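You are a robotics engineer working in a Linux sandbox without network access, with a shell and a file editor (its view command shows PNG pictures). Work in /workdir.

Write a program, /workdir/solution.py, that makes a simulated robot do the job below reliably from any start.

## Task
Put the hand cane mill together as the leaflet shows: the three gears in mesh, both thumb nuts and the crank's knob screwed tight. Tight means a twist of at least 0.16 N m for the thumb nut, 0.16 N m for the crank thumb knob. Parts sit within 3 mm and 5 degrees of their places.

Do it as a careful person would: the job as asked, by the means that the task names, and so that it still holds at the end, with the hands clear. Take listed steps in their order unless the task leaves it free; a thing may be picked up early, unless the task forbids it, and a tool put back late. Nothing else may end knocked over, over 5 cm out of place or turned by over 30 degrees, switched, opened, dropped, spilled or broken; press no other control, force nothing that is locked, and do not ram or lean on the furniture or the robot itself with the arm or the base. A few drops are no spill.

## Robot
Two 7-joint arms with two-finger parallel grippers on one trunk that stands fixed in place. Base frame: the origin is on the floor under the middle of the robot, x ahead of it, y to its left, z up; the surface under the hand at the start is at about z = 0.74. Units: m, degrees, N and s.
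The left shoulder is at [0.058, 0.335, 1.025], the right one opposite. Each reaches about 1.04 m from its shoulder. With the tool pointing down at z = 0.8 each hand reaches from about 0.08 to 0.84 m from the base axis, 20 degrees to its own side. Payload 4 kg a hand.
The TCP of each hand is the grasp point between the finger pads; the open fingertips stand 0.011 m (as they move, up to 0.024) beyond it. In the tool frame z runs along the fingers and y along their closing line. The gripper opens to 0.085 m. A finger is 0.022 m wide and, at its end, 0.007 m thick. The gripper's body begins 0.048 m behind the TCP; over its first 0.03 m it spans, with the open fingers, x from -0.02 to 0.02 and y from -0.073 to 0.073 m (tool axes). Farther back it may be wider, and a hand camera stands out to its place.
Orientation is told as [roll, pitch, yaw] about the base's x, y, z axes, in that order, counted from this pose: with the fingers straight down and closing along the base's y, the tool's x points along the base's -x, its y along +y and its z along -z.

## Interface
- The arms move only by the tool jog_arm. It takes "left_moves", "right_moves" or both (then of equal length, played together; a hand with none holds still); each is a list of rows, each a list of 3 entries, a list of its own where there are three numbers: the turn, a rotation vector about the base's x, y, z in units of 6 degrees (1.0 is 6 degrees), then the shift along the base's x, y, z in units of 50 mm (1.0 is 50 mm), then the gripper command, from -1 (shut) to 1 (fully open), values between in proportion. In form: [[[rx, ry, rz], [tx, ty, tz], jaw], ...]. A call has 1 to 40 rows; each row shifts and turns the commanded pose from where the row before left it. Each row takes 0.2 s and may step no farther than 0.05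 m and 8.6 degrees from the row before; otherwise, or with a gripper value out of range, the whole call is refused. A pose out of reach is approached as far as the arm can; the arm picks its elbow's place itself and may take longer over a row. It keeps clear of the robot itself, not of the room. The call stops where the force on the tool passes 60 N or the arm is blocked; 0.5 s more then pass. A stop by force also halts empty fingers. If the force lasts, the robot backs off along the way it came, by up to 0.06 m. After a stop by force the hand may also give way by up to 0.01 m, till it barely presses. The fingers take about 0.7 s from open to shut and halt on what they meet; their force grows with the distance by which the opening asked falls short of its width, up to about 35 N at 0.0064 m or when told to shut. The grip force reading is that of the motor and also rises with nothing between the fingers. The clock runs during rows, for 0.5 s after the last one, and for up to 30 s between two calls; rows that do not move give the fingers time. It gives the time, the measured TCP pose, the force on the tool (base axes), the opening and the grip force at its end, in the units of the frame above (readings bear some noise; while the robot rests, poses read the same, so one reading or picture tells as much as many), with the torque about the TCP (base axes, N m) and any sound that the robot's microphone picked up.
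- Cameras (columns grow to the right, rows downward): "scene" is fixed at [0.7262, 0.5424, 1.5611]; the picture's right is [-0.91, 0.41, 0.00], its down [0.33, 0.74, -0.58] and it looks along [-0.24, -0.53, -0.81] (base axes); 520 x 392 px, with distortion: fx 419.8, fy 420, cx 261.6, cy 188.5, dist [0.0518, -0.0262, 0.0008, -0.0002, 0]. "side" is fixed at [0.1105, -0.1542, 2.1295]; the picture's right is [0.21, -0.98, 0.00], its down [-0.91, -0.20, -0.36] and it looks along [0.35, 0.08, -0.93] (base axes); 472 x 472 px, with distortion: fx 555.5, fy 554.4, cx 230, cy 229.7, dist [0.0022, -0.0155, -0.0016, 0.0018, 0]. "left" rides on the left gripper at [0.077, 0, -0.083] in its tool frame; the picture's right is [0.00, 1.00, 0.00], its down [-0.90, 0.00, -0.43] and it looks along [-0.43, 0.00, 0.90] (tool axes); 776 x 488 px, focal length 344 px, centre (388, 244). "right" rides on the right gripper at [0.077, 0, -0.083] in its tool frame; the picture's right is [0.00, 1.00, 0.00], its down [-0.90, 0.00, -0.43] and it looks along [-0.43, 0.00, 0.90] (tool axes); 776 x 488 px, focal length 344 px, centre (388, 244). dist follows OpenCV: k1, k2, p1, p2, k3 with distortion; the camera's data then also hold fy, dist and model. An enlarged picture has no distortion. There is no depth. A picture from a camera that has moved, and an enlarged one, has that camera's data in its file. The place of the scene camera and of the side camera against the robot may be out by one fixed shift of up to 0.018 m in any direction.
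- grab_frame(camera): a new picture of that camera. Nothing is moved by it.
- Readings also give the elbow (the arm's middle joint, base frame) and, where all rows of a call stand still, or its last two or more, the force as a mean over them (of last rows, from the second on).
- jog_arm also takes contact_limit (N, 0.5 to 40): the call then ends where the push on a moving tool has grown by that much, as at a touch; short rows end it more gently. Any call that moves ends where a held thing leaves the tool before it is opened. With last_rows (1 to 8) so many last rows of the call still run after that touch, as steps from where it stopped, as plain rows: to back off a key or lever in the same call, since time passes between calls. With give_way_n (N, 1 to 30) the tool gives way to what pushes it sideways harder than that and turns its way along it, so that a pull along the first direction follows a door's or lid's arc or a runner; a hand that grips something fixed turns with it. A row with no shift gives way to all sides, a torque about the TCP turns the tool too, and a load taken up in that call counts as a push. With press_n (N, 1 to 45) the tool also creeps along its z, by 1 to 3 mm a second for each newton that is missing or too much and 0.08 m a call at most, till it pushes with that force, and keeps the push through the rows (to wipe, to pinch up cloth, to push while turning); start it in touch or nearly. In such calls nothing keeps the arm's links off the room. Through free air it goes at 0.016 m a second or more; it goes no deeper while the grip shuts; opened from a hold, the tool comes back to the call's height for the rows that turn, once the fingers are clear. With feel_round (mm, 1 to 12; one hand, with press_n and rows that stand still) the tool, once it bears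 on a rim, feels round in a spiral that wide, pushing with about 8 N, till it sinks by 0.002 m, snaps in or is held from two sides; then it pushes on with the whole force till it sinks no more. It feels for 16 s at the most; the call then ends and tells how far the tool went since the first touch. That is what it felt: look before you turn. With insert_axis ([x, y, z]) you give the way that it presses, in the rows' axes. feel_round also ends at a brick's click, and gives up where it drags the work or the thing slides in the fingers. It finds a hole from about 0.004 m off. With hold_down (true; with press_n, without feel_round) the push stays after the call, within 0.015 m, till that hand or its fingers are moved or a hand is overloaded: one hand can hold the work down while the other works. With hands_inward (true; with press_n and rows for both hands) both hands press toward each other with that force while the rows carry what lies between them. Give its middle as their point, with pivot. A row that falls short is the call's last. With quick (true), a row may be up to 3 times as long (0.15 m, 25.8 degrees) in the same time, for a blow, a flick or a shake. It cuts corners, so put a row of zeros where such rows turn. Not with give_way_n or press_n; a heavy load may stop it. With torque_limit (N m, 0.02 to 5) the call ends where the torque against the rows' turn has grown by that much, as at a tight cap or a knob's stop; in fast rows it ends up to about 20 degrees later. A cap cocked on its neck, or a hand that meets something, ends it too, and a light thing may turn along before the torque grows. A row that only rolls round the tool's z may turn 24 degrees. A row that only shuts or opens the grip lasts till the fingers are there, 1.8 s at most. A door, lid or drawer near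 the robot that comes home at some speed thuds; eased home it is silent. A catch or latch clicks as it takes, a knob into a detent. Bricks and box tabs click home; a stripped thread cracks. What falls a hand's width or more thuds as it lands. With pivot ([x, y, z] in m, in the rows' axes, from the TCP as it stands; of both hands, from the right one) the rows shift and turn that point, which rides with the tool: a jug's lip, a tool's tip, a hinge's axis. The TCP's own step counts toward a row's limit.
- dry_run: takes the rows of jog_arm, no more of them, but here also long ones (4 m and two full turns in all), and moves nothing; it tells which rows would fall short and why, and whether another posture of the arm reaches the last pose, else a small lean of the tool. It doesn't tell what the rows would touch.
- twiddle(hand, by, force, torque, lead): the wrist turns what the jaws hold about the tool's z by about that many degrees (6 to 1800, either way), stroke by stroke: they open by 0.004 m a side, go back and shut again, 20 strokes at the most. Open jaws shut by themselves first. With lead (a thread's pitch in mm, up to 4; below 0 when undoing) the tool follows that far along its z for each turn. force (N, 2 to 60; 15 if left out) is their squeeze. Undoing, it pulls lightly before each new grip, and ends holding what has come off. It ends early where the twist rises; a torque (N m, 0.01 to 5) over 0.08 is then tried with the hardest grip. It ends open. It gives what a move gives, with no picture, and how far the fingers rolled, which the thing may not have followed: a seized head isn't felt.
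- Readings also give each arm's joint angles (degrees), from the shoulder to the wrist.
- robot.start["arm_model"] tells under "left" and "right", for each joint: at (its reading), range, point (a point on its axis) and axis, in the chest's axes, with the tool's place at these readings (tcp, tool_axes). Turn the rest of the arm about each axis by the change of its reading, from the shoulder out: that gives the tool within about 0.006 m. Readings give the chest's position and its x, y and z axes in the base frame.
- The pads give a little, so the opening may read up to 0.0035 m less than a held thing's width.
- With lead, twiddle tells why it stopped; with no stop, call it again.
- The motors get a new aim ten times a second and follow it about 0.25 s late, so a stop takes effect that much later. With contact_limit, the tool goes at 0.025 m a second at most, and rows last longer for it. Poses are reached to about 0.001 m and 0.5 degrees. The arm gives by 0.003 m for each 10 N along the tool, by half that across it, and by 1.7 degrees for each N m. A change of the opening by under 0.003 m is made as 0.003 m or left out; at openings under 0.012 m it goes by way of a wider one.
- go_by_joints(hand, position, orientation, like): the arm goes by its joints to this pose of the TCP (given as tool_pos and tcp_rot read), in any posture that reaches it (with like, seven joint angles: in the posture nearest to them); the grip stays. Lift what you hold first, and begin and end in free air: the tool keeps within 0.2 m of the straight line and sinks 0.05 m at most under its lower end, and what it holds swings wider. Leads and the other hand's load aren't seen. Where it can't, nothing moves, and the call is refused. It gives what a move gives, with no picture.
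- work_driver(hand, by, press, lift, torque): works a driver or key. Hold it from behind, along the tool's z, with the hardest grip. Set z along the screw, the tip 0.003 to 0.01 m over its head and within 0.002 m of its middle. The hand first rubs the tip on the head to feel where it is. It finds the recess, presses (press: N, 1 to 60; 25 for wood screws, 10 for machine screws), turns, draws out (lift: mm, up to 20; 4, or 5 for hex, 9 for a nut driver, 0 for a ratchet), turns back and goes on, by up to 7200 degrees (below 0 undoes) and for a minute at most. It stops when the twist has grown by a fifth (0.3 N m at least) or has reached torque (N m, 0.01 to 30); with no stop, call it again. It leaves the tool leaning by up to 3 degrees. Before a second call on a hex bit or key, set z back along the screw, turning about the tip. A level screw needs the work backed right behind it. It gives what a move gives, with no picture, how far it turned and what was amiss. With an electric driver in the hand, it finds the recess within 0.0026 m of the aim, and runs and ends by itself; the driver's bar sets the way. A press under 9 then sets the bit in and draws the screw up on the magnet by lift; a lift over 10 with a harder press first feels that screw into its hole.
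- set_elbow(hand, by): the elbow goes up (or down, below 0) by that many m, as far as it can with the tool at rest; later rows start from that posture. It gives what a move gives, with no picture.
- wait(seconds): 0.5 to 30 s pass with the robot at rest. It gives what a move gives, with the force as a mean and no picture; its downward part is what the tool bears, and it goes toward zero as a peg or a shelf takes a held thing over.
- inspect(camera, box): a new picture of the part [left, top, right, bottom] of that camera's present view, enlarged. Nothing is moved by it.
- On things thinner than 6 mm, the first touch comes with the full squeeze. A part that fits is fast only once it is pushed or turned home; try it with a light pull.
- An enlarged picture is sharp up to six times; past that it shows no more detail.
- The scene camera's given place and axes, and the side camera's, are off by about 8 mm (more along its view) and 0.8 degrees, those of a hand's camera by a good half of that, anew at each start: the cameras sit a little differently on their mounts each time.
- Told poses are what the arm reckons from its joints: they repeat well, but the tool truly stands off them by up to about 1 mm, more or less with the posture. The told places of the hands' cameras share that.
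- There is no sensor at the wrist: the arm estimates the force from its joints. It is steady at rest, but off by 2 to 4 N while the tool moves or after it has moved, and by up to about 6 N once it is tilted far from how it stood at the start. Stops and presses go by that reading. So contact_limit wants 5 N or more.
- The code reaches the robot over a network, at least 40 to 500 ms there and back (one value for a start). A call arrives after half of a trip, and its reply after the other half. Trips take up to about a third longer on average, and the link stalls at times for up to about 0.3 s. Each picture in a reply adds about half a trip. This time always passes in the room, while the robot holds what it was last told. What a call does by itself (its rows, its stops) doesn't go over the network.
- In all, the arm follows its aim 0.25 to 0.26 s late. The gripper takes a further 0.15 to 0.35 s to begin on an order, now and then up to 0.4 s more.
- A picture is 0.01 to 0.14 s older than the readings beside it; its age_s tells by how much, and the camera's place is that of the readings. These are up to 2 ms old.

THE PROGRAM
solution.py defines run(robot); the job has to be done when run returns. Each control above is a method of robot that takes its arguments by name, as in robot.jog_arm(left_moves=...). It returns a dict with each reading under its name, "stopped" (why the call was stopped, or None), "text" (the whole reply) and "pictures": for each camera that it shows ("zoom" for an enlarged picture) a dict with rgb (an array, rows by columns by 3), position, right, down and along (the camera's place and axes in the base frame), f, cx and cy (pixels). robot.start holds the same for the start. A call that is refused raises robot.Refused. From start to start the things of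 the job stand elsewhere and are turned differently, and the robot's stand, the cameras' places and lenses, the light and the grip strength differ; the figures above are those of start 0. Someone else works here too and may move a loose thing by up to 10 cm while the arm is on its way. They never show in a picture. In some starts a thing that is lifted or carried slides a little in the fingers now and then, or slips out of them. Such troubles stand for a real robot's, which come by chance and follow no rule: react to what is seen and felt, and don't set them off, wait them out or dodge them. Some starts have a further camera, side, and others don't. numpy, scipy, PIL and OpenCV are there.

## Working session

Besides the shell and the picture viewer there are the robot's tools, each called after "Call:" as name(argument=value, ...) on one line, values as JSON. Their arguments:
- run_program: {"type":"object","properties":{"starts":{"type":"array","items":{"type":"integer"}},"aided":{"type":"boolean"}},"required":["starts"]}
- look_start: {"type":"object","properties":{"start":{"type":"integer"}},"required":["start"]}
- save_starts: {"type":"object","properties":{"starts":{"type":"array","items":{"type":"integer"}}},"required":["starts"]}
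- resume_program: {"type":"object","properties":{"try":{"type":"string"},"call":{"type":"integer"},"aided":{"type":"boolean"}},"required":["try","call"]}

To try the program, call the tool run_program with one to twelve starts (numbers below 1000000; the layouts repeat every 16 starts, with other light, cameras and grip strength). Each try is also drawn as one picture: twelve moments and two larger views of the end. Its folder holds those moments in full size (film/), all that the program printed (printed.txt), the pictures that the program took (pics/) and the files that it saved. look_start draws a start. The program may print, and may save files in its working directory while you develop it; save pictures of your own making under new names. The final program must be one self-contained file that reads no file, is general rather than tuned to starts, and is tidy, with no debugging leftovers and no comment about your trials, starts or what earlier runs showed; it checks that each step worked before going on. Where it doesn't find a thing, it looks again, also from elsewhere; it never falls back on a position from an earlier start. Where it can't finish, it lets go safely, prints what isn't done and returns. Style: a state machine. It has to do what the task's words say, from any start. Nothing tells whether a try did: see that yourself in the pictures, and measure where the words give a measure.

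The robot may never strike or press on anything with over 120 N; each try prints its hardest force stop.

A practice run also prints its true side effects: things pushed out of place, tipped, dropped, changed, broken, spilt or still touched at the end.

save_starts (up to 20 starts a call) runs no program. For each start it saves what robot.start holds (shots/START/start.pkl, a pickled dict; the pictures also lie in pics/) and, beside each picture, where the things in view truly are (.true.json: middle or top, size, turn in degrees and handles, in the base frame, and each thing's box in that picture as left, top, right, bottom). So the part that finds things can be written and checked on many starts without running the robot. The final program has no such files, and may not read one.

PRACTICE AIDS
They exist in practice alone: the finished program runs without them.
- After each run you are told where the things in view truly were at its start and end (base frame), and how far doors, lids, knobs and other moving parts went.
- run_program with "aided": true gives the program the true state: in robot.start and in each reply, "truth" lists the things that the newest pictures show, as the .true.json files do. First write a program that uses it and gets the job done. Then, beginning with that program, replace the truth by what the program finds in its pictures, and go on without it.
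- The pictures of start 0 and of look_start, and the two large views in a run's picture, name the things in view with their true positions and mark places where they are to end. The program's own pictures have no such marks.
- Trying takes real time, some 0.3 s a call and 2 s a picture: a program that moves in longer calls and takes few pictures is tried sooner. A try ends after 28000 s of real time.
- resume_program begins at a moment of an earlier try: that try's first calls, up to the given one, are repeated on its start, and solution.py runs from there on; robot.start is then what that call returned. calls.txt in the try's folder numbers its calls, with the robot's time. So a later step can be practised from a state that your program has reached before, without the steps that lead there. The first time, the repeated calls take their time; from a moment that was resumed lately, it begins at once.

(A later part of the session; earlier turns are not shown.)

```bash
cd /workdir; cat src/48_finding.py src/50_survey.py
```

```text
# ---------------------------------------------------------------- finding the parts

LOOSE = stiffness((4, 4, 2), (5, 5, 10))
MOST_OVERLAP = 4 * MM
SURE, FAINT = 0.42, 0.27
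Finding = collections.namedtuple("Finding", "score evidence kind pose")


def resting(shape, R):
    """The shape turned by R, with its lowest point level with the origin and its middle above it."""
    return Pose((*(-R @ shape.middle)[:2], -(shape.skin @ R[2]).min()), R)


@functools.lru_cache(maxsize=None)
def attitudes(kind, tilt, spins=(0,), spacing=3.5 * MM):
    """The part resting at this tilt in all headings, its ends that far apart from one to the next."""
    step = np.degrees(spacing / kind.shape.radius)
    if tilt % 180:
        headings = np.linspace(0, 360, int(360 * np.sin(np.radians(tilt)) ** 0.5 / step), endpoint=False)
        turns = [turn_z(a) @ turn((1, 0, 0), tilt) @ turn_z(b) for a in headings for b in spins]
    else:
        spins = np.arange(0, kind.period, step) if kind.period > 90 else spins
        turns = [turn((1, 0, 0), tilt) @ turn_z(spin) for spin in spins]
    return [resting(kind.shape, R) for R in turns]


def lying(kind):
    return [attitudes(kind, tilt, kind.looks.spins) for tilt in kind.looks.rests]


def leaning(kind):
    return [attitudes(kind, tilt, kind.looks.spins) for tilt in kind.looks.leans]


def tumbled(kind):
    """However the part may have come to rest after a fall, against the mill or on it."""
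    step = max(9, int(np.degrees(5 * MM / kind.shape.radius)))
    if kind.period <= 90:
        return [attitudes(kind, tilt, kind.looks.spins[::2]) for tilt in range(step, 176, step)]
    last = 176 if kind is GUIDE else 120 if kind is CRANK else 80
    return [attitudes(kind, tilt, (spin,), 5 * MM)
            for tilt in range(step, last, step) for spin in range(0, kind.period, 30)]


def footings(scene, top, step, slack, near=None):
    """A grid of the places on a top that are within slack of lying open, all or those near = (spot, radius)."""
    x, y = np.meshgrid(np.arange(*top.x, step / MM), np.arange(*top.y, step / MM))
    spots = scene.base(np.column_stack([x.ravel(), y.ravel(), np.full(x.size, top.z)]) * MM)
    if near:
        spots = spots[np.linalg.norm((spots - near[0])[:, :2], axis=1) < near[1]]
    probes = [(0, 0, 3 * MM)] + [(*turn_z(a)[0, :2] * slack, 3 * MM) for a in range(0, 360, 90)]
    return spots[np.any([scene.depth(spots + probe, scene.fixed[:3]) < 0 for probe in probes], 0)]


def likely_poses(scene, kind, maps, ways, step, near):
    """Poses in which the part's edges and colour roughly agree with the pictures, with their scores."""
    found = []
    for top in scene.tops():
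        grid = footings(scene, top, step, 0.7 * kind.shape.radius, near)
        for poses in ways(kind) if len(grid) else ():
            rise = poses[0](kind.shape.middle)
            seeing = np.array([m.lookup(m.free, grid + rise) for m in maps])
            blobs = sum(m.lookup(m.blobs(kind.looks.tint), grid + rise) / 100 for m in maps)
            likely = np.flatnonzero(blobs > 0.45 * np.maximum(seeing.sum(0), 1))
            likely = likely[scene.depth(grid[likely] + rise, scene.things()) < 0]
            tiles = np.floor((grid[likely, :2] - (near[0][:2] - near[1] if near else 0)) / 0.06) @ (1, 1000)
            for tile in np.unique(tiles):
                members = likely[tiles == tile]
                centre = grid[members].mean(0)
                watching = [m for m, share in zip(maps, seeing[:, members].mean(1)) if share > 0.3]
                watching.sort(key=lambda m: np.linalg.norm(m.view.camera.p - centre))
                found += best_placings(watching[:5], kind.shape, [pose.shifted(centre) for pose in poses],
                                       grid[members] - centre, 2, 3 * step)
    return sorted(found, key=lambda entry: -entry[0])


def colour_share(kind, pose, views, others):
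    P, matches = pose(kind.shape.flesh), [np.zeros(1)]
    for view in views:
        u, v = view.project(P[view.shows(P, others)]).round().astype(int).T
        matches.append(kind.looks.tint.match(view.hsv[v, u]))
    return float(np.concatenate(matches).mean())


def at_rest(scene, kind, pose):
    """The pose made exact, if it is nearly one in which the part lies on a level top."""
    tilt = min(kind.looks.rests, key=lambda rest: abs(rest - pose.tilt))
    if abs(tilt - pose.tilt) > np.degrees(1.5 * MM / kind.shape.radius) + 1:
        return None
    axis = unit(pose.axis * [1, 1, 0]) * np.sin(np.radians(tilt)) + UP * np.cos(np.radians(tilt))
    pose = pose.turned(shortest_turn(pose.axis, axis), pose(kind.shape.middle))
    bottom = pose(kind.shape.skin)[:, 2].min() - scene.base.p[2]
    gap = min((top.z * MM - bottom for top in scene.tops()), key=abs)
    return pose.raised(gap) if abs(gap) < 3 * MM else None


def judge(scene, kind, pose, views, end_mm):
    """Fit a likely pose closely, and rate it by its edges, its colour and the room that it has."""
    others, middle = scene.occluders(), pose(kind.shape.middle)
    views = sorted((view for view in views if view.shows(pose(kind.shape.flesh)).mean() > 0.3),
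                   key=lambda view: np.linalg.norm(view.camera.p - middle))[:5]
    edges = [view.tinted(kind.looks.edge_tint) for view in views]
    fit = fit_pose(kind.shape, pose, edges, LOOSE, 2.0, others, end_mm=end_mm)
    rest = at_rest(scene, kind, fit.pose)
    if rest:
        fit = fit_pose(kind.shape, rest, edges, RESTING, 0.8, others, end_mm=end_mm)
    score = (max(fit.support - (0 if rest else 0.03), 0) * min(1, 0.4 + colour_share(kind, fit.pose, views, others))
             * min(1, 0.4 + 0.3 * sum(view.shows(fit.pose(kind.shape.flesh), others).mean() for view in views))
             * min(1, fit.count / 60) * np.interp(scene.overlap(kind, fit.pose), (MM, MOST_OVERLAP), (1, 0.5), right=0))
    return Finding(score, (score - 0.2) * fit.count, kind, fit.pose)


def findings(scene, kind, maps, ways, step, count, near=None, end_mm=0.5):
    """The likeliest few poses, several to a place, fitted closely."""
    chosen, most_rivals = [], count if near and near[1] < FAR else 6 if ways is tumbled else 3
    for _, pose in likely_poses(scene, kind, maps, ways, step, near):
        middle = pose(kind.shape.middle)
        rivals = [other for other in chosen if np.linalg.norm(other(kind.shape.middle) - middle) < 20 * MM]
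        if len(chosen) < count and len(rivals) < most_rivals:
            chosen.append(pose)
    return [judge(scene, kind, pose, [m.view for m in maps], end_mm) for pose in chosen]


def find_leaflet(scene, views):
    """The leaflet on its stand behind the board; where it doesn't show, all that room counts as taken."""
    maps = [EdgeMap(view, 0.33, 2.5 * MM) for view in views]
    found = []
    for corner, x, y in itertools.product(LEAFLET_CORNERS, (188, 252, 316), range(-128, 129, 64)):
        poses = [scene.base @ at_mm(x, y, TABLE_TOP.z, yaw) for yaw in range(-36, 37, 2)]
        found += best_placings(maps, corner, poses, grid_shifts(32 * MM, 4 * MM), 3, 12 * MM)
    fits = [fit_pose(LEAFLET, pose, views, stiffness((5, 5, 0.3), (0.1, 0.1, 2)), 5, end_mm=0.8)
            for _, pose in sorted(found, key=lambda entry: -entry[0])[:16]]
    fit = max(fits, key=lambda fit: fit.support)
    DEV.log('leaflet', fit.support, scene.base.local(fit.pose.p) * 1000, fit.pose.yaw)  #DEV
    return Thing(LEAFLET, fit.pose, 5) if fit.support > 0.45 else Thing(BACKGROUND, scene.base, 5)


def find_cloths(scene, views):
    """Boxes round the orange patches on the table that are too large for a part."""
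    x, y = np.meshgrid(np.arange(*TABLE_TOP.x, 5), np.arange(TABLE_TOP.y[0] - 100, TABLE_TOP.y[1], 5))
    grid = np.column_stack([x.ravel(), y.ravel(), np.full(x.size, TABLE_TOP.z + 15)])
    P, votes, seeing = scene.base(grid * MM), np.zeros(len(grid)), np.zeros(len(grid))
    for view in views:
        seen = view.shows(P)
        u, v = view.project(P[seen]).round().astype(int).T
        votes[seen] += ORANGE.match(view.hsv[v, u])
        seeing += seen
    mask = (votes > 0.5 * np.maximum(seeing, 1)).reshape(x.shape).astype(np.uint8)
    mask = cv2.morphologyEx(cv2.morphologyEx(mask, cv2.MORPH_CLOSE, np.ones((3, 3))), cv2.MORPH_OPEN, np.ones((7, 7)))
    count, labels = cv2.connectedComponents(mask)
    cloths = []
    for patch in (grid[labels.ravel() == label, :2] for label in range(1, count)):
        if len(patch) * 5 * 5 > 80 * 80:
            middle, (length, width), yaw = cv2.minAreaRect(patch.astype(np.float32))
            shape = box_shape((-length / 2, length / 2), (-width / 2, width / 2), (0, 50))
            cloths.append(Thing(shape, scene.base @ at_mm(*middle, TABLE_TOP.z, yaw), 1))
            DEV.log('cloth', np.array(middle), length, width, yaw)  #DEV
    return cloths


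def sort_rollers(scene, views):
    """Call that one of the loose rollers long which the long shape suits best."""
    def gain(part):
        rest = scene.without(part)
        return np.diff([judge(rest, kind, part.pose, views, 0.5).evidence for kind in (SHORT_ROLLER, LONG_ROLLER)])[0]

    for long in scene.loose(LONG_ROLLER):
        long.trade_kinds(max([long] + scene.loose(SHORT_ROLLER), key=gain))


def adopt(scene, found, least):
    """Take the best findings for the missing parts, as far as they are rated above least and have room."""
    for score, _, kind, pose in sorted(found, key=lambda finding: -finding.score):
        if score > least and scene.missing(kind) and scene.overlap(kind, pose) < MOST_OVERLAP:
            scene.parts.append(Part(kind, pose))
            DEV.log('found', kind.name, score, pose(kind.shape.middle) * 1000, 'tilt', pose.tilt)  #DEV


def find_parts(scene, views, near=None, least=FAINT):
    """Add those of the missing parts that show in the views; near = (spot, radius) searches only there, but harder."""
    def doubted(finding):
        middle = finding.pose(finding.kind.shape.middle)
        refuted = sum(np.linalg.norm(part.middle - middle) < 8 * MM for part in scene.vacated)
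        return finding._replace(score=finding.score * 0.75 ** refuted)

    maps = [EdgeMap(view, view.camera.p[2] - TABLE_HEIGHT, 1.4 * MM) for view in views]
    for family in FAMILIES:
        found = []
        for ways in (lying, leaning, tumbled) if near else (lying, leaning):
            for kind in filter(scene.missing, family):
                step = 4 * MM if kind.shape.radius > 50 * MM else 3 * MM
                count = 3 * scene.missing(kind) + (12 if ways is tumbled else 5)
                found += map(doubted, findings(scene, kind, maps, ways, step, count, near))
                DEV.log('  search', kind.name, ways.__name__, np.array(sorted((f.score for f in found), reverse=True)[:10]), 'cpu %.0f' % (time.process_time() - DEV.t0))  #DEV
            adopt(scene, found, SURE)
        adopt(scene, found, least)
    sort_rollers(scene, views)


def forget_absent(scene, views):
    """Forget the loose parts that the views should show but don't, and tell whether there were any."""
    absent = []
    for part in scene.loose(*KINDS):
        others = scene.occluders(part)
        clear = [view for view in views if view.shows(part.pose(part.shape.flesh), others).mean() > 0.8
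                 and np.linalg.norm(view.camera.p - part.middle) < 0.45]
        if len(clear) > 1:
            edges = [view.tinted(part.kind.looks.edge_tint) for view in clear]
            fit = fit_pose(part.shape, part.pose, edges, stiffness(1.5, 2), 1.5, others, end_mm=0.5)
            if fit.support < 0.2 or colour_share(part.kind, fit.pose, clear, others) < 0.2:
                absent.append(part)
                DEV.log('absent', part.kind.name, part.middle * 1000, fit.support, colour_share(part.kind, fit.pose, clear, others))  #DEV
    for part in absent:
        scene.forget(part)
    return bool(absent)


def with_square(finding, kind, views, others):
    """The finding as a part of this kind, turned to where its square shows and rated by that square."""
    pose, known = finding.pose, stiffness(0.3, (0.1, 0.1, 0.3 if kind is GEAR else 8), finding.pose.R)
    fits = [fit_pose(SQUARES[kind], pose.spun(spin), views, known, 0.8, others)
            for spin in range(0, 90, 30 if kind is GEAR else 10)]
    best = max(fits, key=lambda fit: fit.support)
    DEV.log('   squares', kind.name, np.array([f.support for f in fits]))  #DEV
    return Finding(finding.score, best.support, kind, pose.spun(Pose(R=pose.R.T @ best.pose.R).yaw))


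def identify(scene, part, views):
    """What lies where the part is thought to be, and exactly how, by close views of that place."""
    scene, family = scene.without(part), next(family for family in FAMILIES if part.kind in family)
    maps = [EdgeMap(view, np.linalg.norm(view.camera.p - part.middle), 0.8 * MM) for view in views]
    near = part.middle, (18 if part.kind in ROLLERS else 9) * MM
    found = [judge(scene, kind, part.pose, views, 0.2) for kind in family]
    for ways in lying, leaning, tumbled:
        if ways is not tumbled or max(finding.score for finding in found) < 0.55:
            for kind in family:
                found += findings(scene, kind, maps, ways, 1.8 * MM, 4, near, 0.2)
    enough = 0.9 * max(finding.score for finding in found)
    best = max((finding for finding in found if finding.score >= enough), key=lambda finding: finding.evidence)
    DEV.log('   identify', ' | '.join('%s %.2f %.0f t%.0f' % (f.kind.name[0], f.score, f.evidence, f.pose.tilt) for f in sorted(found, key=lambda f: -f.score)[:7]))  #DEV
    if best.kind in SQUARES:
        best = max((with_square(best, kind, views, scene.occluders()) for kind in family),
                   key=lambda finding: finding.evidence + 0.04 * (finding.kind is part.kind))
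    if best.kind is SLEEVE and dot(best.pose.axis, UP - 0.5 * unit(best.pose.p * [1, 1, 0])) < 0:
        best = best._replace(pose=best.pose @ Pose(2 * SLEEVE.shape.middle, turn((1, 0, 0), 180)))
    return best
# ---------------------------------------------------------------- getting to know the room

TABLE_HEIGHT = 0.74
BASE_HEIGHT = 30 * MM
TALLEST_PART = 150 * MM


def parking_pose(arm):
    return Pose((0.48, 0.50 * arm.side, 1.03), turn_z(180 + 20 * arm.side) @ DOWN)


def park(scene, arm):
    if arm.pose.gap(parking_pose(arm))[0] > 0.03:
        travel(scene, arm, parking_pose(arm))
        DEV.log('parked', arm.name, arm.read('joint angles'))  #DEV
    if arm.folded:
        arm.unfold()


def go_to_best(scene, arm, tools, costs):
    """Take the cheapest of these tool poses that is free and can be reached."""
    if arm.folded:
        with contextlib.suppress(NoWay):
            park(scene, arm)
    costs = costs + arm.strain(tools) + 0.04 * angle_between(tools.R[..., 0], arm.pose.R[:, 0])
    things, failures = scene.things(arm.load) + [arm.other.body], 0
    for k in np.argsort(costs)[:min(np.isfinite(costs).sum(), 300)]:
        P = swept(arm.width, [tools[k]])
        if failures < 8 and all(thing.distance(P) > 22 * MM for thing in things):
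            try:
                return travel(scene, arm, tools[k])
            except NoWay:
                failures += 1
    raise NoWay(f"the {arm.name} camera finds no place to look from")


def look_down(scene, arm, spot, height=0.33):
    """A whole picture from about straight above a spot."""
    tools = viewpoints(arm, spot, (height, height + 0.05), (0, 15, 30))
    cameras = tools @ arm.eye
    go_to_best(scene, arm, tools, 2 * angle_between(cameras.axis, -UP) + 100 * (cameras.p[:, 2] - spot[2]))
    return arm.look()


def look_around(scene, arm, target, distances, leans, count, ignoring=None):
    """Come to one viewpoint after another, well apart and with the target in plain sight."""
    tools = viewpoints(arm, target, distances, leans)
    eyes = (tools @ arm.eye).p
    costs = 100 * np.linalg.norm(eyes - target, axis=1)
    for shape, pose in scene.occluders(ignoring):
        for offset in 12 * MM * np.array([(1, 0, 1), (-1, 0, 1), (0, 1, 1), (0, -1, 1)]):
            costs = costs + 15 * shape.hides(pose.local(eyes), pose.local(target + offset))
    for _ in range(count):
        go_to_best(scene, arm, tools, costs)
        yield
        costs = costs + 2 * np.maximum(40 - angle_between(eyes - target, arm.pose(arm.eye.p) - target), 0)


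def wary(scene):
    """The scene while parts are unaccounted for: nothing may come as low as the tallest of them."""
    scene = copy.copy(scene)
    scene.clutter = scene.clutter + [Thing(TABLE, scene.base.raised(TALLEST_PART), 5)]
    return scene


def unexplored(base):
    scene = Scene(base)
    scene.clutter = [Thing(BACKGROUND, base, 5)]
    return wary(scene)


def find_base(arms):
    """Look over the table until the base shows."""
    left, right = arms
    scene = unexplored(Pose((0.75, 0, TABLE_HEIGHT + BASE_HEIGHT)))
    for arm, x, y in ((right, 0.62, -0.17), (right, 0.70, -0.40), (left, 0.62, 0.20), (right, 0.40, -0.17)):
        park(scene, arm.other)
        view = look_down(scene, arm, np.array([x, y, TABLE_HEIGHT]), 0.42)
        poses = [Pose((x, y, scene.base.p[2]), turn_z(yaw)) for yaw in range(-180, 180, 3)]
        placings = best_placings([EdgeMap(view, 0.4, 2.5 * MM)], BASE, poses, grid_shifts(0.24, 0.005), 3, 0.03)
        fit = max((sight_base(view, pose) for _, pose in placings), key=lambda fit: fit.support)
        DEV.log('base', fit.support, fit.pose.p * 1000, fit.pose.yaw)  #DEV
        if fit.support > 0.4:
            return Pose((*fit.pose.p[:2], scene.base.p[2]), turn_z(fit.pose.yaw))
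    raise Trouble("the mill's base is nowhere to be seen")


def calibrate(scene, arm):
    """Learn how the hand's camera truly sits, from its view of the pads and from views of the base."""
    calibration = Calibration(arm.mount, scene.base)
    arm.set_jaws(55)
    pads = arm.look(arm.pose((0.011, 0, -0.004)), 0.034), arm.pose, float(arm.read("gripper_width")) / MM
    arm.set_jaws(FULL_OPENING)
    target = scene.base.raised(0.02).p
    tools = viewpoints(arm, target, (0.28, 0.33), (0, 15, 30, 45), aside=-6)
    costs = 150 * np.linalg.norm(tools.p - target, axis=1)
    for _ in range(7):
        go_to_best(scene, arm, tools, costs)
        view = arm.look(target, 0.115)
        calibration.note_base(view, sight_base(view, scene.base), CLOSE_SIGHT)
        costs = costs + 1.5 * np.maximum(35 - angle_between(tools.axis, arm.pose.axis), 0)
        costs = costs + 0.3 * np.maximum(50 - angle_between(tools.R[..., 1], arm.pose.R[:, 1]), 0)
        if len(calibration.sightings) >= 4 and calibration.solve() < 3:
            calibration.note_pads(*pads)
            if (calibration.anchors or len(calibration.sightings) >= 6) and calibration.solve() < 3:
                return calibration
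            calibration.anchors.clear()
    raise Trouble(f"the {arm.name} camera can't be calibrated")


def survey(scene, arm, offset=0.0):
    """Pictures from above of this arm's side of the table."""
    views = []
    for k, y in enumerate((0, -0.22, -0.44) if arm.side < 0 else (0.22, 0.44)):
        for x in (-0.24, -0.04, 0.16)[::1 if k % 2 else -1]:
            views.append(look_down(scene, arm, scene.base((x - offset, y + offset, -BASE_HEIGHT))))
    return views
```

```bash
cd /workdir; sed -n 1,270p src/60_job.py
```

```text
# ---------------------------------------------------------------- the job

LOOKOUT = 60 * MM
THREAD_START = 9.5 * MM
SQUARE_PLAY = 3.5
TWISTS = (0.25,) * 6 + (0.19,) * 3
MOST_TROUBLES = 12


class State(enum.Enum):
    EXPLORE = enum.auto()
    SEEK = enum.auto()
    CHOOSE = enum.auto()
    EXAMINE = enum.auto()
    TAKE = enum.auto()
    PASS = enum.auto()
    SET_DOWN = enum.auto()
    STEADY = enum.auto()
    CARRY = enum.auto()
    AIM = enum.auto()
    INSERT = enum.auto()
    SCREW = enum.auto()
    RELEASE = enum.auto()
    PRESS = enum.auto()
    CHECK = enum.auto()
    RECOVER = enum.auto()
    FINISH = enum.auto()
    END = enum.auto()


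class Job:
    """The state machine: each state's method does one thing and returns the next state."""

    def __init__(self, robot):
        self.link = Link(robot)
        self.arms = left, right = Arm(self.link, "left"), Arm(self.link, "right")
        left.other, right.other = right, left
        self.scene = self.step = self.planner = self.taking = self.placing = None
        self.arm = self.part = self.seat = self.steadier = None
        self.keying, self.clearing = 0.0, False
        self.troubles = self.troubles_in_hand = self.searches = self.sought = 0

    def run(self):
        state = State.EXPLORE
        state = DEV.__dict__.get('first', state)  #DEV
        while state is not State.END:
            DEV.enter(self, state)  #DEV
            try:
                state = getattr(self, "on_" + state.name.lower())()
            except (Trouble, ValueError, IndexError, cv2.error) as trouble:
                DEV.log('TROUBLE', trouble if isinstance(trouble, Trouble) else __import__('traceback').format_exc())  #DEV
                print(f"{state.name.lower()}: {trouble}")
                self.troubles += 1
                state = State.RECOVER if self.troubles <= MOST_TROUBLES else State.FINISH

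    def open_steps(self):
        return [step for step in STEPS if not (self.scene and self.scene.seated_at(step))]

    # ---- finding the parts

    def on_explore(self):
        base, views = find_base(self.arms), []
        for arm in self.arms[::-1]:
            park(unexplored(base), arm.other)
            calibration = calibrate(unexplored(base), arm)
            taken = survey(unexplored(calibration.base), arm)
            calibration.refine(taken)
            calibration.balance(taken)
            base = calibration.base if arm.side < 0 else base
            arm.bias = calibration.base.p - base.p
            views += [view.shifted(-arm.bias) for view in taken]
        DEV.survey(views, base)  #DEV
        scene = Scene(base)
        scene.clutter = [find_leaflet(scene, views), *find_cloths(scene, views)]
        find_parts(scene, views)
        self.scene = scene
        return State.SEEK if any(map(scene.missing, KINDS)) else State.CHOOSE

    def search(self, views, near):
        """Take stock of what the views show; the longer a part is missed, the fainter a sign of it counts."""
        DEV.survey(views, self.scene.base)  #DEV
        forget_absent(self.scene, views)
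        find_parts(self.scene, views, near, FAINT - 0.03 * self.searches)

    def search_round(self, spot, leans, count):
        scene, arm = wary(self.scene), min(self.arms, key=lambda arm: np.linalg.norm(arm.shoulder - spot))
        park(scene, arm.other)
        self.search([arm.look().shifted(-arm.bias) for _ in look_around(scene, arm, spot, (0.33, 0.38), leans, count)],
                    (spot, 0.2))

    def on_seek(self):
        """Look for the missing parts: round the places where they were, else all over the table and behind the mill."""
        scene = self.scene
        self.part = None
        for arm in self.arms:
            if arm.pose.p[2] < TABLE_HEIGHT + TALLEST_PART + 50 * MM:
                arm.move(within_reach(arm, arm.aim.raised(TABLE_HEIGHT + TALLEST_PART + 60 * MM - arm.aim.p[2])))
            arm.set_jaws(FULL_OPENING)
        while self.sought < len(scene.vacated):
            part, self.sought = scene.vacated[self.sought], self.sought + 1
            if scene.missing(part.kind):
                self.search_round(np.append(part.middle[:2], TABLE_HEIGHT + 20 * MM), (0, 20, 30), 3)
        if any(map(scene.missing, KINDS)):
            offset, views = 0.08 * ((self.searches + 1) % 3 - 0.5), []
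            for arm in self.arms:
                park(wary(scene), arm.other)
                views += [view.shifted(-arm.bias) for view in survey(wary(scene), arm, offset)]
            self.search(views, (scene.base.p, 1.0) if self.searches else None)
            if any(map(scene.missing, KINDS)):
                self.search_round(scene.base.p, (25, 40, 50), 5)
            self.searches, self.sought = self.searches + 1, len(scene.vacated)
        return State.CHOOSE

    def plan(self, parts):
        """Choose one of the parts, an arm and a grip, and tell whether that can be done."""
        self.planner = Planner(self.scene, self.step)
        self.taking = self.planner.best_taking(self.arms, parts)
        if self.taking:
            self.arm, self.part = self.taking.arm, self.taking.part
            DEV.log('plan', self.step.kind.name, self.arm.name, 'cost', self.taking.cost, 'width', self.taking.grip.width, self.taking.grip.opening, 'lean', angle_between((self.part.pose @ self.taking.grip.tool).axis, -UP), 'at', self.part.middle * 1000, 'tilt', self.part.pose.tilt)  #DEV
        return bool(self.taking)

    def on_choose(self):
        """Choose the next part of the leaflet, or a part that has to be put out of its way first."""
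        scene, self.part, self.clearing = self.scene, None, False
        if not self.open_steps():
            return State.FINISH
        self.step = step = self.open_steps()[0]
        parts = scene.loose(step.kind)
        if not parts:
            return State.SEEK if self.searches < 3 else State.FINISH
        begun = [part for part in parts if over_seat(part, scene.base @ step.seat)]
        if self.plan(begun or parts):
            return State.TAKE if begun else State.EXAMINE
        for other in filter(None, (in_the_way(scene, self.arms, step, part) for part in parts)):
            self.step, self.clearing = next(later for later in self.open_steps() if later.kind is other.kind), True
            if self.plan([other]):
                return State.EXAMINE
        scene.forget(parts[0])
        raise Trouble(f"no grip is found for the {step.kind.name}")

    def on_examine(self):
        """See from two sides exactly how the chosen part lies, and whether its neighbours are still there."""
        scene, arm, part, close, wide = self.scene, self.arm, self.part, [], []
        park(scene, arm.other)
        arm.set_jaws(FULL_OPENING)
        for _ in look_around(scene, arm, part.middle, (0.23, 0.29), (0, 20, 35), 2, part):
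            close.append(arm.look(part.middle, 1.1 * part.shape.radius + 14 * MM))
            wide.append(arm.look())
        found = identify(scene, part, close)
        DEV.log('examined', found.kind.name, found.score, (found.pose(found.kind.shape.middle) - part.middle) * 1000, 'tilt', found.pose.tilt); [DEV.show('exam%d' % k, v, [(found.kind.shape, found.pose)], scene.occluders(part)) for k, v in enumerate(close)]; DEV.survey(close, scene.base, 'exam')  #DEV
        if found.score < 0.3:
            scene.forget(part)
            raise Trouble(f"the {part.kind.name} is not where it was")
        part.pose = found.pose
        if found.kind is not part.kind and scene.loose(found.kind):
            part.trade_kinds(scene.loose(found.kind)[0])
            raise Trouble(f"the {found.kind.name} was taken for another roller")
        if forget_absent(scene, wide):
            raise Trouble("a part has been moved")
        if not self.plan([part]):
            raise Trouble(f"no grip is found for the {part.kind.name}")
        return State.TAKE

    # ---- getting hold of the part

    def grasp(self, arm, grip):
        """Come to the part, look at it closely and pinch it."""
        part = self.part
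        arm.span = grip.width
        arm.set_jaws(grip.opening)
        travel(self.scene, arm, (part.pose @ grip.tool).backed(STANDOFF))
        view = arm.look(part.middle, part.shape.radius * 1.2 + 8 * MM)
        fit = refit(part, view, self.scene.occluders(part), arm.other.load is part)
        DEV.log('refit', fit.support, (fit.pose.p - part.pose.p) * 1000, rotvec(fit.pose.R @ part.pose.R.T)); DEV.show('take', view, [(part.shape, fit.pose)])  #DEV
        if fit.support < 0.3:
            raise Trouble(f"the {part.kind.name} doesn't show where it was")
        part.pose = fit.pose
        tool = part.pose @ grip.tool
        arm.move(tool.backed(35 * MM))
        arm.feel(tool, 10)
        arm.set_jaws(0)
        DEV.log('shut', arm.read('gripper_width') * 1000, arm.read('grip_force'), tool.local(arm.pose.p) * 1000, arm.read('ft_force'))  #DEV
        if not arm.pinching:
            arm.shunned.append(tool)
            raise Trouble(f"the {part.kind.name} is not between the fingers")
        arm.load, self.troubles_in_hand = part, 0
        arm.hold = grip.hold.shifted(arm.pose.local(tool.p) * [1, 0, 1])

    def let_go(self, arm, back=STANDOFF):
        arm.load = None
        arm.set_jaws(max(arm.opening, arm.span + 2 * LETTING_GO + 1))
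        arm.move(arm.aim.backed(back), 0.02)

    def look_at_load(self):
        """See how the part sits in the fingers, and tell whether that has changed much."""
        arm, part, before = self.arm, self.part, self.arm.hold
        if not arm.pinching:
            raise Trouble(f"the {part.kind.name} has slipped")
        view = arm.look(part.middle, part.shape.radius * 1.15 + 3 * MM)
        fit = refit_held(part, arm.pose, view)
        DEV.show('hold', view, [(part.shape, fit.pose)])  #DEV
        if fit.support > 0.3:
            part.pose, arm.hold = fit.pose, arm.pose.inverse() @ fit.pose
        return (before.gap(arm.hold) > (3 * MM, 4)).any()

    def on_take(self):
        arm = self.arm
        park(self.scene, arm.other)
        self.grasp(arm, self.taking.grip)
        self.seat = self.scene.base @ self.step.seat
        if self.threaded_on():
            return State.STEADY if self.step.kind is KNOB else State.SCREW
        on_mill = over_seat(self.part, self.seat)
        arm.move(arm.aim.raised(self.step.entry * MM + HOVER if on_mill else 30 * MM), 0.015)
        self.look_at_load()
        return State.CARRY

    def on_pass(self):
        """Hand the part over to the other arm."""
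        giver, taker = self.arm, self.arm.other
        meeting = self.planner.meeting(giver, self.part, giver.hold, giver.span)
        if meeting is None:
            return State.SET_DOWN
        DEV.log('meeting', meeting.cost, meeting.grip.width, meeting.pose.p * 1000, (meeting.pose @ giver.hold.inverse()).axis, (meeting.pose @ meeting.grip.tool).axis)  #DEV
        park(self.scene, taker)
        travel(self.scene, giver, meeting.pose @ giver.hold.inverse())
        if self.look_at_load():
            return State.CARRY
        self.grasp(taker, meeting.grip)
        self.arm = taker
        self.let_go(giver)
        park(self.scene, giver)
        self.look_at_load()
        return State.CARRY

    def on_set_down(self):
        """Rest the part on a free place, to take it anew."""
        arm = self.arm
        park(self.scene, arm.other)
        tool = setting_down(self.scene, arm).tool
        if tool is None:
            raise Trouble(f"there is no place for the {self.part.kind.name}")
        travel(self.scene, arm, tool.raised(30 * MM))
        arm.feel(tool.raised(-8 * MM), 6)
        self.let_go(arm)
        self.troubles += 1
        return State.CHOOSE if self.troubles <= MOST_TROUBLES else State.FINISH

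    def on_steady(self):
        """Have the other hand keep the crank from turning with the knob."""
        arm, crank = self.arm.other, self.scene.seated_at(STEPS[-2])
        tool = steadying(self.scene, arm, crank, self.scene.base @ self.step.seat).tool
        if tool is None:
            raise Trouble("the crank can't be held")
        arm.span, self.steadier = 31, None
        arm.set_jaws(arm.span + 2 * SIDE_ROOM)
        travel(self.scene, arm, tool.backed(STANDOFF))
        arm.move(tool.backed(25 * MM))
        arm.feel(tool, 8)
        arm.set_jaws(0)
        DEV.log('steady', arm.read('gripper_width') * 1000, tool.axis, tool.R[:, 0], arm.read('ft_force'))  #DEV
        if not arm.pinching:
            arm.shunned.append(tool)
            raise Trouble("the crank's counterweight is not between the fingers")
        self.steadier = arm
        return State.SCREW if self.threaded_on() else State.CARRY

    # ---- bringing it to its seat
```

```bash
cd /workdir; sed -n 270,520p src/60_job.py
```

```text
    def on_carry(self):
        arm = self.arm
        if self.clearing:
            return State.SET_DOWN
        self.placing = self.planner.placing(arm, self.part, arm.hold, arm.span)
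        DEV.log('placing', self.placing.cost, self.placing.drop * 1000)  #DEV
        if self.placing is NOWHERE:
            return State.PASS
        if self.step.kind is KNOB and not self.steadier:
            return State.STEADY
        self.seat = self.placing.tool @ arm.hold
        if not self.steadier:
            park(self.scene, arm.other)
        lookout = within_reach(arm, self.placing.tool.raised(self.step.entry * MM + LOOKOUT))
        if self.step.kind in KEYED:
            lookout = peeking(arm, lookout, self.seat.raised(12 * MM).p)
        travel(self.scene, arm, lookout)
        if self.look_at_load():
            raise Trouble(f"the {self.part.kind.name} has shifted in the fingers")
        return State.AIM

    def on_aim(self):
        arm, step, scene, seat = self.arm, self.step, self.scene, self.seat
        held = [(self.part.shape, self.part.pose)]
        view = arm.look(seat.raised(step.entry * MM / 2).p, 0.07)
        fit = fit_pose(scene.mill(), scene.base, [view], stiffness((0.8, 0.8, 0.5), 0.03), 1.2, held)
        shift = fit.pose.p - scene.base.p
        DEV.log('mill', fit.support, shift * 1000); DEV.show('mill', view, [(scene.mill(), fit.pose)], held)  #DEV
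        self.keying = 0.0
        if step.kind in KEYED:
            roller = scene.roller_under(seat)
            view = arm.look(seat.raised(12 * MM).p, 0.025)
            others = held + [(shape, pose.shifted(shift)) for shape, pose in scene.occluders(roller, self.part)]
            fit = refit_square(roller, shift, view, others)
            DEV.log('square', fit.support, fit.count, fit.pose.yaw, 'was', roller.pose.yaw, (fit.pose.p - roller.pose.p - shift) * 1000); DEV.show('square', view, [(SQUARES[roller.kind], fit.pose)], others)  #DEV
            if fit.support > 0.35 and fit.count > 40:
                shift[:2] = (fit.pose.p - roller.pose.p)[:2]
                roller.pose = Pose(roller.pose.p, turn_z(fit.pose.yaw))
            self.keying = wrap(roller.pose.yaw - seat.yaw, 90)
        self.seat = seat.shifted(shift)
        entering = (self.seat.spun(self.keying) @ arm.hold.inverse()).raised(step.entry * MM)
        midway = within_reach(arm, entering.raised(LOOKOUT * 0.7))
        arm.follow(leg(arm.aim, midway, 0.03) + leg(midway, entering.raised(HOVER), 0.03))
        if self.look_at_load():
            raise Trouble(f"the {self.part.kind.name} has shifted in the fingers")
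        return State.INSERT

    def height(self):
        """How far the part in the hand is above its seat."""
        return self.part.pose.p[2] - self.seat.p[2]

    def threaded_on(self):
        return self.step.kind in THREADED and over_seat(self.part, self.seat) and self.height() < THREAD_START

    def spin(self, degrees):
        """Turn the part in the hand about the upright."""
        arm = self.arm
        goal = arm.aim.turned(turn_z(degrees), (arm.aim @ arm.hold).p)
        count = 1 + int(abs(degrees) / 4)
        arm.follow([arm.aim.turned(turn_z(degrees * (k + 1) / count), (goal @ arm.hold).p) for k in range(count)])

    def lower(self, height, enough, remedies):
        """Bring the part down to a height above its seat, trying the remedies where it catches above enough."""
        for remedy in [*remedies, None]:
            self.arm.feel(self.arm.aim.raised(height - self.height()), 8)
            DEV.log('down', 'left', self.height() * 1000, 'xy', (self.part.pose.p - self.seat.p)[:2] * 1000, 'force', self.arm.read('ft_force'))  #DEV
            if self.height() < enough:
                return
            if remedy:
                remedy()
        raise Trouble(f"the {self.part.kind.name} won't go down")

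    def on_insert(self):
        arm, step = self.arm, self.step
        above = self.seat.spun(self.keying).raised((step.entry + 3) * MM)
        arm.settle(above @ arm.hold.inverse(), above.p, 0.5 * MM)
        feel_round = functools.partial(arm.press, 12, feel_round=3)
        remedies = [feel_round, feel_round]

        def wiggles(*turns):
            def wiggle(degrees):
                arm.move(arm.aim.raised(1.5 * MM))
                self.spin(degrees)
            return [functools.partial(wiggle, degrees) for degrees in turns]

        if step.kind in THREADED:
            self.lower(2 * MM, THREAD_START, remedies)
            return State.SCREW
        if step.kind in KEYED:
            on_square = 12.5 * MM if step.kind is GEAR else 2 * MM
            self.lower(on_square, on_square + 2.5 * MM, wiggles(5, -10, 5) + remedies)
            overshoot = np.sign(self.keying) * min(abs(self.keying), SQUARE_PLAY)
            self.spin(wrap(self.seat.yaw - self.part.pose.yaw) - overshoot)
            self.spin(overshoot)
            remedies = wiggles(5, -10, 15, -20)
        if step.kind is BUSH:
            remedies.insert(0, functools.partial(arm.press, 25))
        drop = self.placing.drop
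        self.lower(drop or -1.5 * MM, max(drop + 2 * MM, 5 * MM), remedies)
        return State.RELEASE

    def pinch_anew(self):
        """Let go of the nut on its thread, and take it again as squarely as the arm can."""
        arm = self.arm
        arm.set_jaws(arm.span + 2 * SIDE_ROOM)
        arm.move(most_upright(arm, arm.aim, arm.aim(arm.hold(self.part.shape.middle))), 0.01)
        arm.set_jaws(0)
        DEV.log('anew', angle_between(arm.pose.axis, -UP), arm.read('gripper_width') * 1000, (arm.pose(arm.hold(self.part.shape.middle)) - self.seat(self.part.shape.middle)) * 1000, arm.read('ft_force'))  #DEV
        if not arm.pinching:
            raise Trouble(f"the {self.part.kind.name} is not between the fingers")

    def on_screw(self):
        """Run the nut down until it resists, give it a firm last turn, and feel whether it holds."""
        arm = self.arm
        arm.twiddle(120, TWISTS[0])
        for twist in TWISTS:
            self.pinch_anew()
            if arm.twiddle(1800, twist):
                opening = arm.opening
                arm.move(arm.aim.spun(-20))
                arm.move(arm.aim.spun(4))
                arm.set_jaws(0)
                arm.play([arm.aim.spun(3 * k) for k in (1, 2, 3, 4, 5, 6, 6, 6)])
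                arm.set_jaws(opening)
                if arm.twiddle(90, twist):
                    self.part.tight = True
                    return State.RELEASE
        raise Trouble(f"the {self.part.kind.name} won't get tight")

    def on_release(self):
        self.let_go(self.arm)
        if self.steadier:
            self.let_go(self.steadier)
            self.steadier = None
        return State.PRESS if self.step.kind is BUSH else State.CHECK

    def on_press(self):
        """Push a bush home with the shut fingertips."""
        scene, top = self.scene, (self.scene.base @ self.step.seat).raised(BUSH_HEIGHT * MM).p
        options = {arm: pressing(scene, arm, self.part, top + arm.bias) for arm in self.arms}
        self.arm = arm = min(options, key=lambda arm: options[arm].cost + 20 * (arm is not self.arm))
        tool = options[arm].tool
        if tool is None:
            raise Trouble("the bush can't be reached to press it")
        park(scene, arm.other)
        arm.set_jaws(0)
        travel(scene, arm, tool.raised(16 * MM))
        arm.feel(tool.raised(-3 * MM), 8)
        DEV.log('press touch', arm.name, (arm.pose.p - tool.p) * 1000, arm.read('ft_force'))  #DEV
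        for newtons in (25, 35, 45, 45):
            arm.press(newtons, 10)
            DEV.log('pressed', (arm.pose.p - tool.p) * 1000, arm.read('ft_force'))  #DEV
            arm.move(tool.raised(max(arm.pose.p[2] - tool.p[2], 0) + 6 * MM), 0.005)
            arm.feel(tool.raised(-3 * MM), 8)
            DEV.log('press touch', (arm.pose.p - tool.p) * 1000, arm.read('ft_force'))  #DEV
            if arm.pose.p[2] - tool.p[2] < MM:
                break
        arm.move(arm.aim.raised(10 * MM), 0.01)
        arm.opening = 40
        arm.move(arm.aim.backed(STANDOFF - 20 * MM), 0.02)
        return State.CHECK

    def on_check(self):
        """See whether the part sits in its place; where in doubt, look from two more sides."""
        scene, arm, part, step = self.scene, self.arm, self.part, self.step
        seat = scene.base @ step.seat
        seat = seat.spun(Pose(R=seat.R.T @ part.pose.R).yaw)
        middle, radius = seat(part.shape.middle), part.shape.radius * 1.2 + 25 * MM
        fit = sitting(scene, part, seat, step.entry, [arm.look(middle, radius)])
        if fit.support < 0.3 or fit.pose.p[2] - seat.p[2] > 2.5 * MM:
            part.pose = seat.raised(step.entry * MM / 2)
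            arm.set_jaws(FULL_OPENING)
            views = [arm.look(middle, radius) for _ in look_around(scene, arm, middle, (0.25, 0.3), (35, 50), 2, part)]
            fit = sitting(scene, part, seat, step.entry, views)
        part.pose = fit.pose
        if fit.support < 0.25:
            scene.forget(part)
            raise Trouble(f"the {part.kind.name} is not in its place")
        if fit.pose.p[2] - seat.p[2] > 2.8 * MM or (step.kind in THREADED and not part.tight):
            self.part = None
            raise Trouble(f"the {part.kind.name} is not home")
        part.pose, part.step, part.margin = seat.spun(Pose(R=seat.R.T @ fit.pose.R).yaw), step, 1.2 * MM
        if step.kind in KEYED:
            roller = scene.roller_under(seat)
            roller.pose = Pose(roller.pose.p, part.pose.R)
        self.troubles = self.searches = 0
        for arm in self.arms:
            arm.shunned = []
        return State.CHOOSE

    # ---- when something went wrong, and at the end

    def withdraw(self, arm):
        """Open an empty hand and draw it back, if it is close to anything."""
        P = arm.pose(fingers_shape(arm.width).skin)
        if any(thing.distance(P) < 20 * MM for thing in self.scene.things() + [arm.other.body]):
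            arm.set_jaws(max(arm.opening, arm.span + 2 * SIDE_ROOM, arm.width + 4))
            arm.move(within_reach(arm, arm.aim.backed(STANDOFF)), 0.02)

    def on_recover(self):
        """Get the hands clear, and go on from where the part now is."""
        scene, part = self.scene, self.part
        if scene is None:
            return State.EXPLORE
        self.steadier, dropped = None, False
        for arm in sorted(self.arms, key=lambda arm: arm.load is not None):
            arm.play([arm.aim] * 3)
            if arm.load and not (arm.opening == 0 and arm.width > max(arm.span / 3, 2)):
                arm.load, dropped = None, True
            if arm.load:
                self.arm, arm.span = arm, arm.span if arm.pinching else arm.width
            else:
                self.withdraw(arm)
        seat = self.step and scene.base @ self.step.seat
        if self.arm and self.arm.load:
            clear = seat.p[2] + self.step.entry * MM + 2 * HOVER if over_seat(part, seat) else part.pose.p[2] + HOVER
            self.arm.move(within_reach(self.arm, self.arm.aim.raised(max(clear - part.pose.p[2], 0))), 0.015)
            self.troubles_in_hand += 1
            return State.CARRY if self.troubles_in_hand % 4 else State.SET_DOWN
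        if part in scene.parts and over_seat(part, seat):
            return State.CHECK
        if dropped and part in scene.parts:
            scene.forget(part)
        return State.SEEK if self.sought < len(scene.vacated) else State.CHOOSE

    def on_finish(self):
        """Leave nothing in the hands, take them clear of the work, and tell what isn't done."""
        for arm in self.arms if self.scene else ():
            with contextlib.suppress(Trouble, ValueError, IndexError):
                if arm.load:
                    self.arm, self.part = arm, arm.load
                    self.on_set_down()
                self.withdraw(arm)
                park(self.scene, arm)
        for step in self.open_steps():
            print(f"not done: the {step.kind.name} is not fitted")
        return State.END


def run(robot):
    Job(robot).run()
```

```bash
cd /workdir; cat dev/ed.py dev/off.py dev/rp.py dev/t44.py dev/t57.py dev/t61.py dev/drop.py dev/build.py
```

```text
def sub(f,a,b,n=1):
    f='/workdir/src/'+f if not f.startswith('/') else f
    t=open(f).read(); assert t.count(a)>=1,(f,a); open(f,'w').write(t.replace(a,b) if n==0 else t.replace(a,b,n))
def between(f,a,b,new):
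    f='/workdir/src/'+f; t=open(f).read(); i=t.index(a); j=t.index(b,i) if b else len(t); open(f,'w').write(t[:i]+new+t[j:])
import sys,glob,os,types,zlib,base64,json
import numpy as np
np.set_printoptions(precision=3,suppress=True,linewidth=160)
src=''
for f in sorted(glob.glob('/workdir/src/*.py')):
    src+=open(f).read()
    if f.endswith('00_header.py'): src+=open('/workdir/dev/devlib.py').read()
open('/tmp/off_src.py','w').write(src)
exec(compile(src,'/tmp/off_src.py','exec'))
DEV.f=sys.stdout; DEV.show=lambda *a,**k:None
from PIL import Image
def state(run,call):
    job,st=DEV.load(base64.b85encode(zlib.compress(open(f'/workdir/runs/{run}/s{call:04d}.pkl','rb').read())),None); return job
def overlay(view,items,scale=1,crop=False,others=()):
    im=cv2.resize(view.rgb,None,fx=scale,fy=scale,interpolation=cv2.INTER_CUBIC).copy(); U=[]
    for s,pose in items:
        P,T=view.visible_edges(s,pose,others)
        uv=(view.project(pose(P))+0.5)*scale-0.5; U.append(uv)
        for u in uv: cv2.circle(im,(int(round(u[0]*8)),int(round(u[1]*8))),5,(255,0,255),-1,cv2.LINE_AA,3)
    if crop and sum(map(len,U)):
        U=np.vstack(U); a=np.maximum(U.min(0)-25,0).astype(int); b=(U.max(0)+25).astype(int); im=im[a[1]:b[1],a[0]:b[0]]
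    return im
def sheet(ims,cols,out='/tmp/a.png',width=None):
    rows=[]
    for i in range(0,len(ims),cols):
        r=ims[i:i+cols]; h=max(x.shape[0] for x in r)
        rows.append(np.hstack([np.pad(x,((0,h-x.shape[0]),(0,2),(0,0))) for x in r]))
    w=max(r.shape[1] for r in rows)
    M=np.vstack([np.pad(r,((0,2),(0,w-r.shape[1]),(0,0))) for r in rows])
    if width and M.shape[1]>width: M=cv2.resize(M,None,fx=width/M.shape[1],fy=width/M.shape[1],interpolation=cv2.INTER_AREA)
    Image.fromarray(M).save(out)
# offline replay from the pictures of a run
from off import *
EYE=Pose((0.077,0,-0.083),nearest_rotation(np.column_stack([[0,1,0],[-0.9,0,-0.43],[-0.43,0,0.9]])))
def pics(run):
    fs=[os.path.basename(f)[:-4] for f in glob.glob(f'/workdir/runs/{run}/pics/*.png') if '/000_' not in f]
    return sorted(fs,key=lambda n:int(n.split('_')[0]))
def view(run,name,mount,width=85):
    j=json.load(open(f'/workdir/runs/{run}/pics/{name}.json')); j['rgb']=np.array(Image.open(f'/workdir/runs/{run}/pics/{name}.png').convert('RGB'))
    v=View(j,mount); v.tool=v.told@EYE.inverse(); v.blockers=[(fingers_shape(width),v.tool)]; v.name=name
    return v
def explore(run):
    names=pics(run); v=view(run,names[0],Mount())
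    poses=[Pose((.62,-.17,.77),turn_z(yaw)) for yaw in range(-12,12,3)]
    pl=best_placings([EdgeMap(v,0.4,2.5*MM)],BASE,poses,grid_shifts(0.24,0.005),3,0.03)
    fit=max((sight_base(v,p) for _,p in pl),key=lambda f:f.support); base=Pose((*fit.pose.p[:2],.77),turn_z(fit.pose.yaw))
    k=1; views=[]; mounts={}; bias={}
    for side in('right','left'):
        m=mounts[side]=Mount(); z=[]; c=Calibration(m,base)
        while names[k].endswith('zoom'): z.append(names[k]); k+=1
        for n in z[1:]:
            w=view(run,n,m); c.note_base(w,sight_base(w,base),CLOSE_SIGHT)
        c.solve(); v=view(run,z[0],m,55); c.note_pads(v,v.tool,55.6); c.solve()
        taken=[view(run,n,m) for n in names[k:k+(9 if side=='right' else 6)]]; k+=len(taken); c.refine(taken)
        if side=='right': base=c.base
        bias[side]=c.base.p-base.p; views+=[w.shifted(-bias[side]) for w in taken]
    return base,views,mounts,bias,names[k:]
if __name__=='__main__':
  for run in sys.argv[2:]:
    print(run); base,views,mounts,bias,rest=explore(run)
    if sys.argv[1]=='find':
        scene=Scene(base); scene.clutter=[find_leaflet(scene,views),*find_cloths(scene,views)]
        find_parts(scene,views)
        sheet([overlay(v,[(t.shape,t.pose) for t in scene.parts+scene.clutter]) for v in views],4,width=1800)
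from sv import *
import re
DEV.log=lambda *a:None
for run in sys.argv[1:]:
    L=open(f'/workdir/runs/{run}/log.txt').read().split('\n'); ent=None; out=[]
    for l in L:
        m=re.match(r'(\d+) \d+s == EXAMINE',l)
        if m: ent=int(m[1])
        m=re.match(r'(\d+) \d+s examined ([a-z ]+) ([-\d.]+) \[(.*)\] tilt ([\d.]+)',l)
        if m:
            job=state(run,ent); part=job.part
            if part is None: continue
            V,b,T=load_survey(f'{run}/exam{int(m[1]):04d}.pkl')
            f=identify(job.scene,part,V); d=(f.pose(f.kind.shape.middle)-part.middle)*1000
            old=np.array(m[4].split(),float)
            if abs(f.pose.tilt-float(m[5]))>3 or np.linalg.norm(d-old)>1 or abs(f.score-float(m[3]))>.06 or f.kind.name!=m[2]:
                print(run,m[1],m[2],'old',m[3],old,m[5],'new',f.kind.name,round(f.score,2),d.round(1),round(f.pose.tilt,1),flush=True)
            out.append(1)
    print(run,len(out),flush=True)
from off import *
import collections
def diag(run,call,kind,which=None):
    job=state(run,call); scene=job.scene; step=job.open_steps()[0]
    if not scene.loose(kind): scene.parts.append(scene.vacated.pop())
    part=min(scene.loose(kind),key=lambda p:np.linalg.norm(p.middle-scene.base.p)) if which is None else scene.loose(kind)[which]
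    print(run,call,kind.name,'at',scene.base.local(part.middle)*1000,'axis',part.pose.axis)
    pl=Planner(scene,step)
    for arm in job.arms:
        b=pl.taking_bounds(arm,part); ks=[k for k in np.argsort(b) if np.isfinite(b[k])]; ok=[k for k in ks if kind.admits(int(k))]
        res=[]
        for k in ok:
            g=kind.grips[k]; tool=part.pose@g.tool; P=np.vstack([swept(int(g.width+5),[tool.backed(d*STANDOFF) for d in (0,.2,.5,1)]),swept(g.width,[tool.raised(h*MM) for h in (0,15,35)])])
            T=scene.things(part); d=[t.distance(P)/MM for t in T]; i=int(np.argmin(d)); nm=getattr(T[i],'kind',None); 
            P0=swept(int(g.width+5),[tool.backed(d*STANDOFF) for d in (0,.2,.5,1)]); d0=min(t.distance(P0)/MM for t in T)
            res.append((d[i],d0,nm.name if nm else ['table','board','base','fix','c','c','c'][i],g.width,round(float(angle_between(tool.axis,-UP))),round(b[k])))
        res.sort(key=lambda r:-r[0]); print(' ',arm.name,len(ks),len(ok),[(float(round(r[0],1)),float(round(r[1],1)),*r[2:]) for r in res[:5]]); res.sort(key=lambda r:-r[1]); print('      no lift',[(float(round(r[0],1)),float(round(r[1],1)),*r[2:]) for r in res[:4]])
    return job,part
if __name__=='__main__':
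    diag('025_start170',474,BUSH); diag('025_start160',953,CRANK); diag('025_start171',745,NUT)
from off import *
for run,call in (('025_start161',100),('025_start161',359),('025_start171',243),('025_start171',314),('025_start171',351),('025_start171',512)):
    job=state(run,call); arm=job.arm
    if run.endswith('161') and call==100: print(job.link.reading['arm_model']['left']['range'])
    goal=(job.part.pose@job.taking.grip.tool).backed(STANDOFF)
    f=lambda p:np.round([float(x) for x in arm.posture(p)],2)
    print(run,call,'joints',arm.read('joint angles'),'elbow',arm.read('elbow'),'\n   now',f(arm.pose),arm.pose.p,'goal',f(goal),goal.p)
    path=next(routes(job.scene,arm,goal)); P=arm.posture(Pose.stack(path)); print('   roll',P[-1].round(),'\n   swivel',P[2].round(),'\n   bend',P[3].round())
import random
_play, _enter = Arm.play, DEV.enter
class Drop: done=set(); first=None; rng=None; job=None; state=None; want={}
def enter(job,state):
    Drop.job,Drop.state=job,state.name
    if Drop.rng is None:
        Drop.rng=random.Random(str(job.link.reading['left_tool_pos'])+str(job.link.reading['chest position'])+str(int(job.link.reading['pictures']['left']['rgb'].sum())))
        Drop.want={k:Drop.rng.choice(['CARRY','CARRY','AIM']) for k in range(17) if Drop.rng.random()<0.42}
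        DEV.log('DROPS',Drop.want)
    _enter(job,state)
DEV.enter=enter
def play(self,poses,**options):
    job=Drop.job; k=STEPS.index(job.step) if job and job.step and any(job.step is s for s in STEPS) and False else next((i for i,s in enumerate(STEPS) if job and job.step is s),None)
    if (self.load and not options and len(poses)>6 and k in Drop.want and k not in Drop.done and self.other.load is None and not job.clearing
        and (Drop.state==Drop.want[k] or Drop.state=='PASS' and Drop.rng.random()<.3)):
        Drop.done.add(k); n=min(len(poses)-2,76); j=Drop.rng.randrange(n//4,n-1)
        if j>36: _play(self,poses[:36]); poses=poses[36:]; j-=36
        j=min(j,36); rows=self.rows(poses[:j+4]); R=rows[self.name+'_moves']
        for row in R[j:]: row[2]=float(2*min(self.span+8,85)/85-1)
        DEV.log('DROP',self.load.kind.name,Drop.state,'at',(poses[min(j+2,len(poses)-1)]@self.hold)(self.load.shape.middle)*1000,'base',job.scene.base.p*1000)
        print('DROP',k,Drop.state)
        self.link.call('jog_arm',**rows); self.track(); self.link.call('jog_arm',**self.rows([self.aim])); self.track()
        return 'the held thing left the tool'
    return _play(self,poses,**options)
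Arm.play=play
import sys,glob,os,zlib,base64
A=sys.argv[1:]; final='final' in A
out=''
for f in sorted(glob.glob('/workdir/src/*.py')):
    t=open(f).read()
    if final: t=''.join(l for l in t.splitlines(True) if not l.rstrip().endswith('#DEV'))
    out+=t
    if f.endswith('00_header.py') and not final: out+=open('/workdir/dev/devlib.py').read()
if not final:
    out+='\n\ndef run(robot):\n    try: Job(robot).run()\n    except SystemExit: pass\n'
if 'resume' in A:
    run,call=A[A.index('resume')+1:][:2]
    blob=base64.b85encode(zlib.compress(open(f'/workdir/runs/{run}/s{int(call):04d}.pkl','rb').read()))
    out+=f'\n\nBLOB={blob!r}\ndef resume(job,state): DEV.first=state; job.run()\ndef run(robot):\n    try: resume(*DEV.load(BLOB,robot))\n    except SystemExit: pass\n'
for a in A:
    if a.endswith('.py'): out+='\n\n'+open(a).read()
    if a.startswith('stop='): out+='\nDEV.stop=%s\n'%a[5:]
open('/workdir/solution.py','w').write(out.rstrip()+'\n'); compile(out,'solution.py','exec'); print(out.count('\n'),'lines',len(out),'bytes')
```

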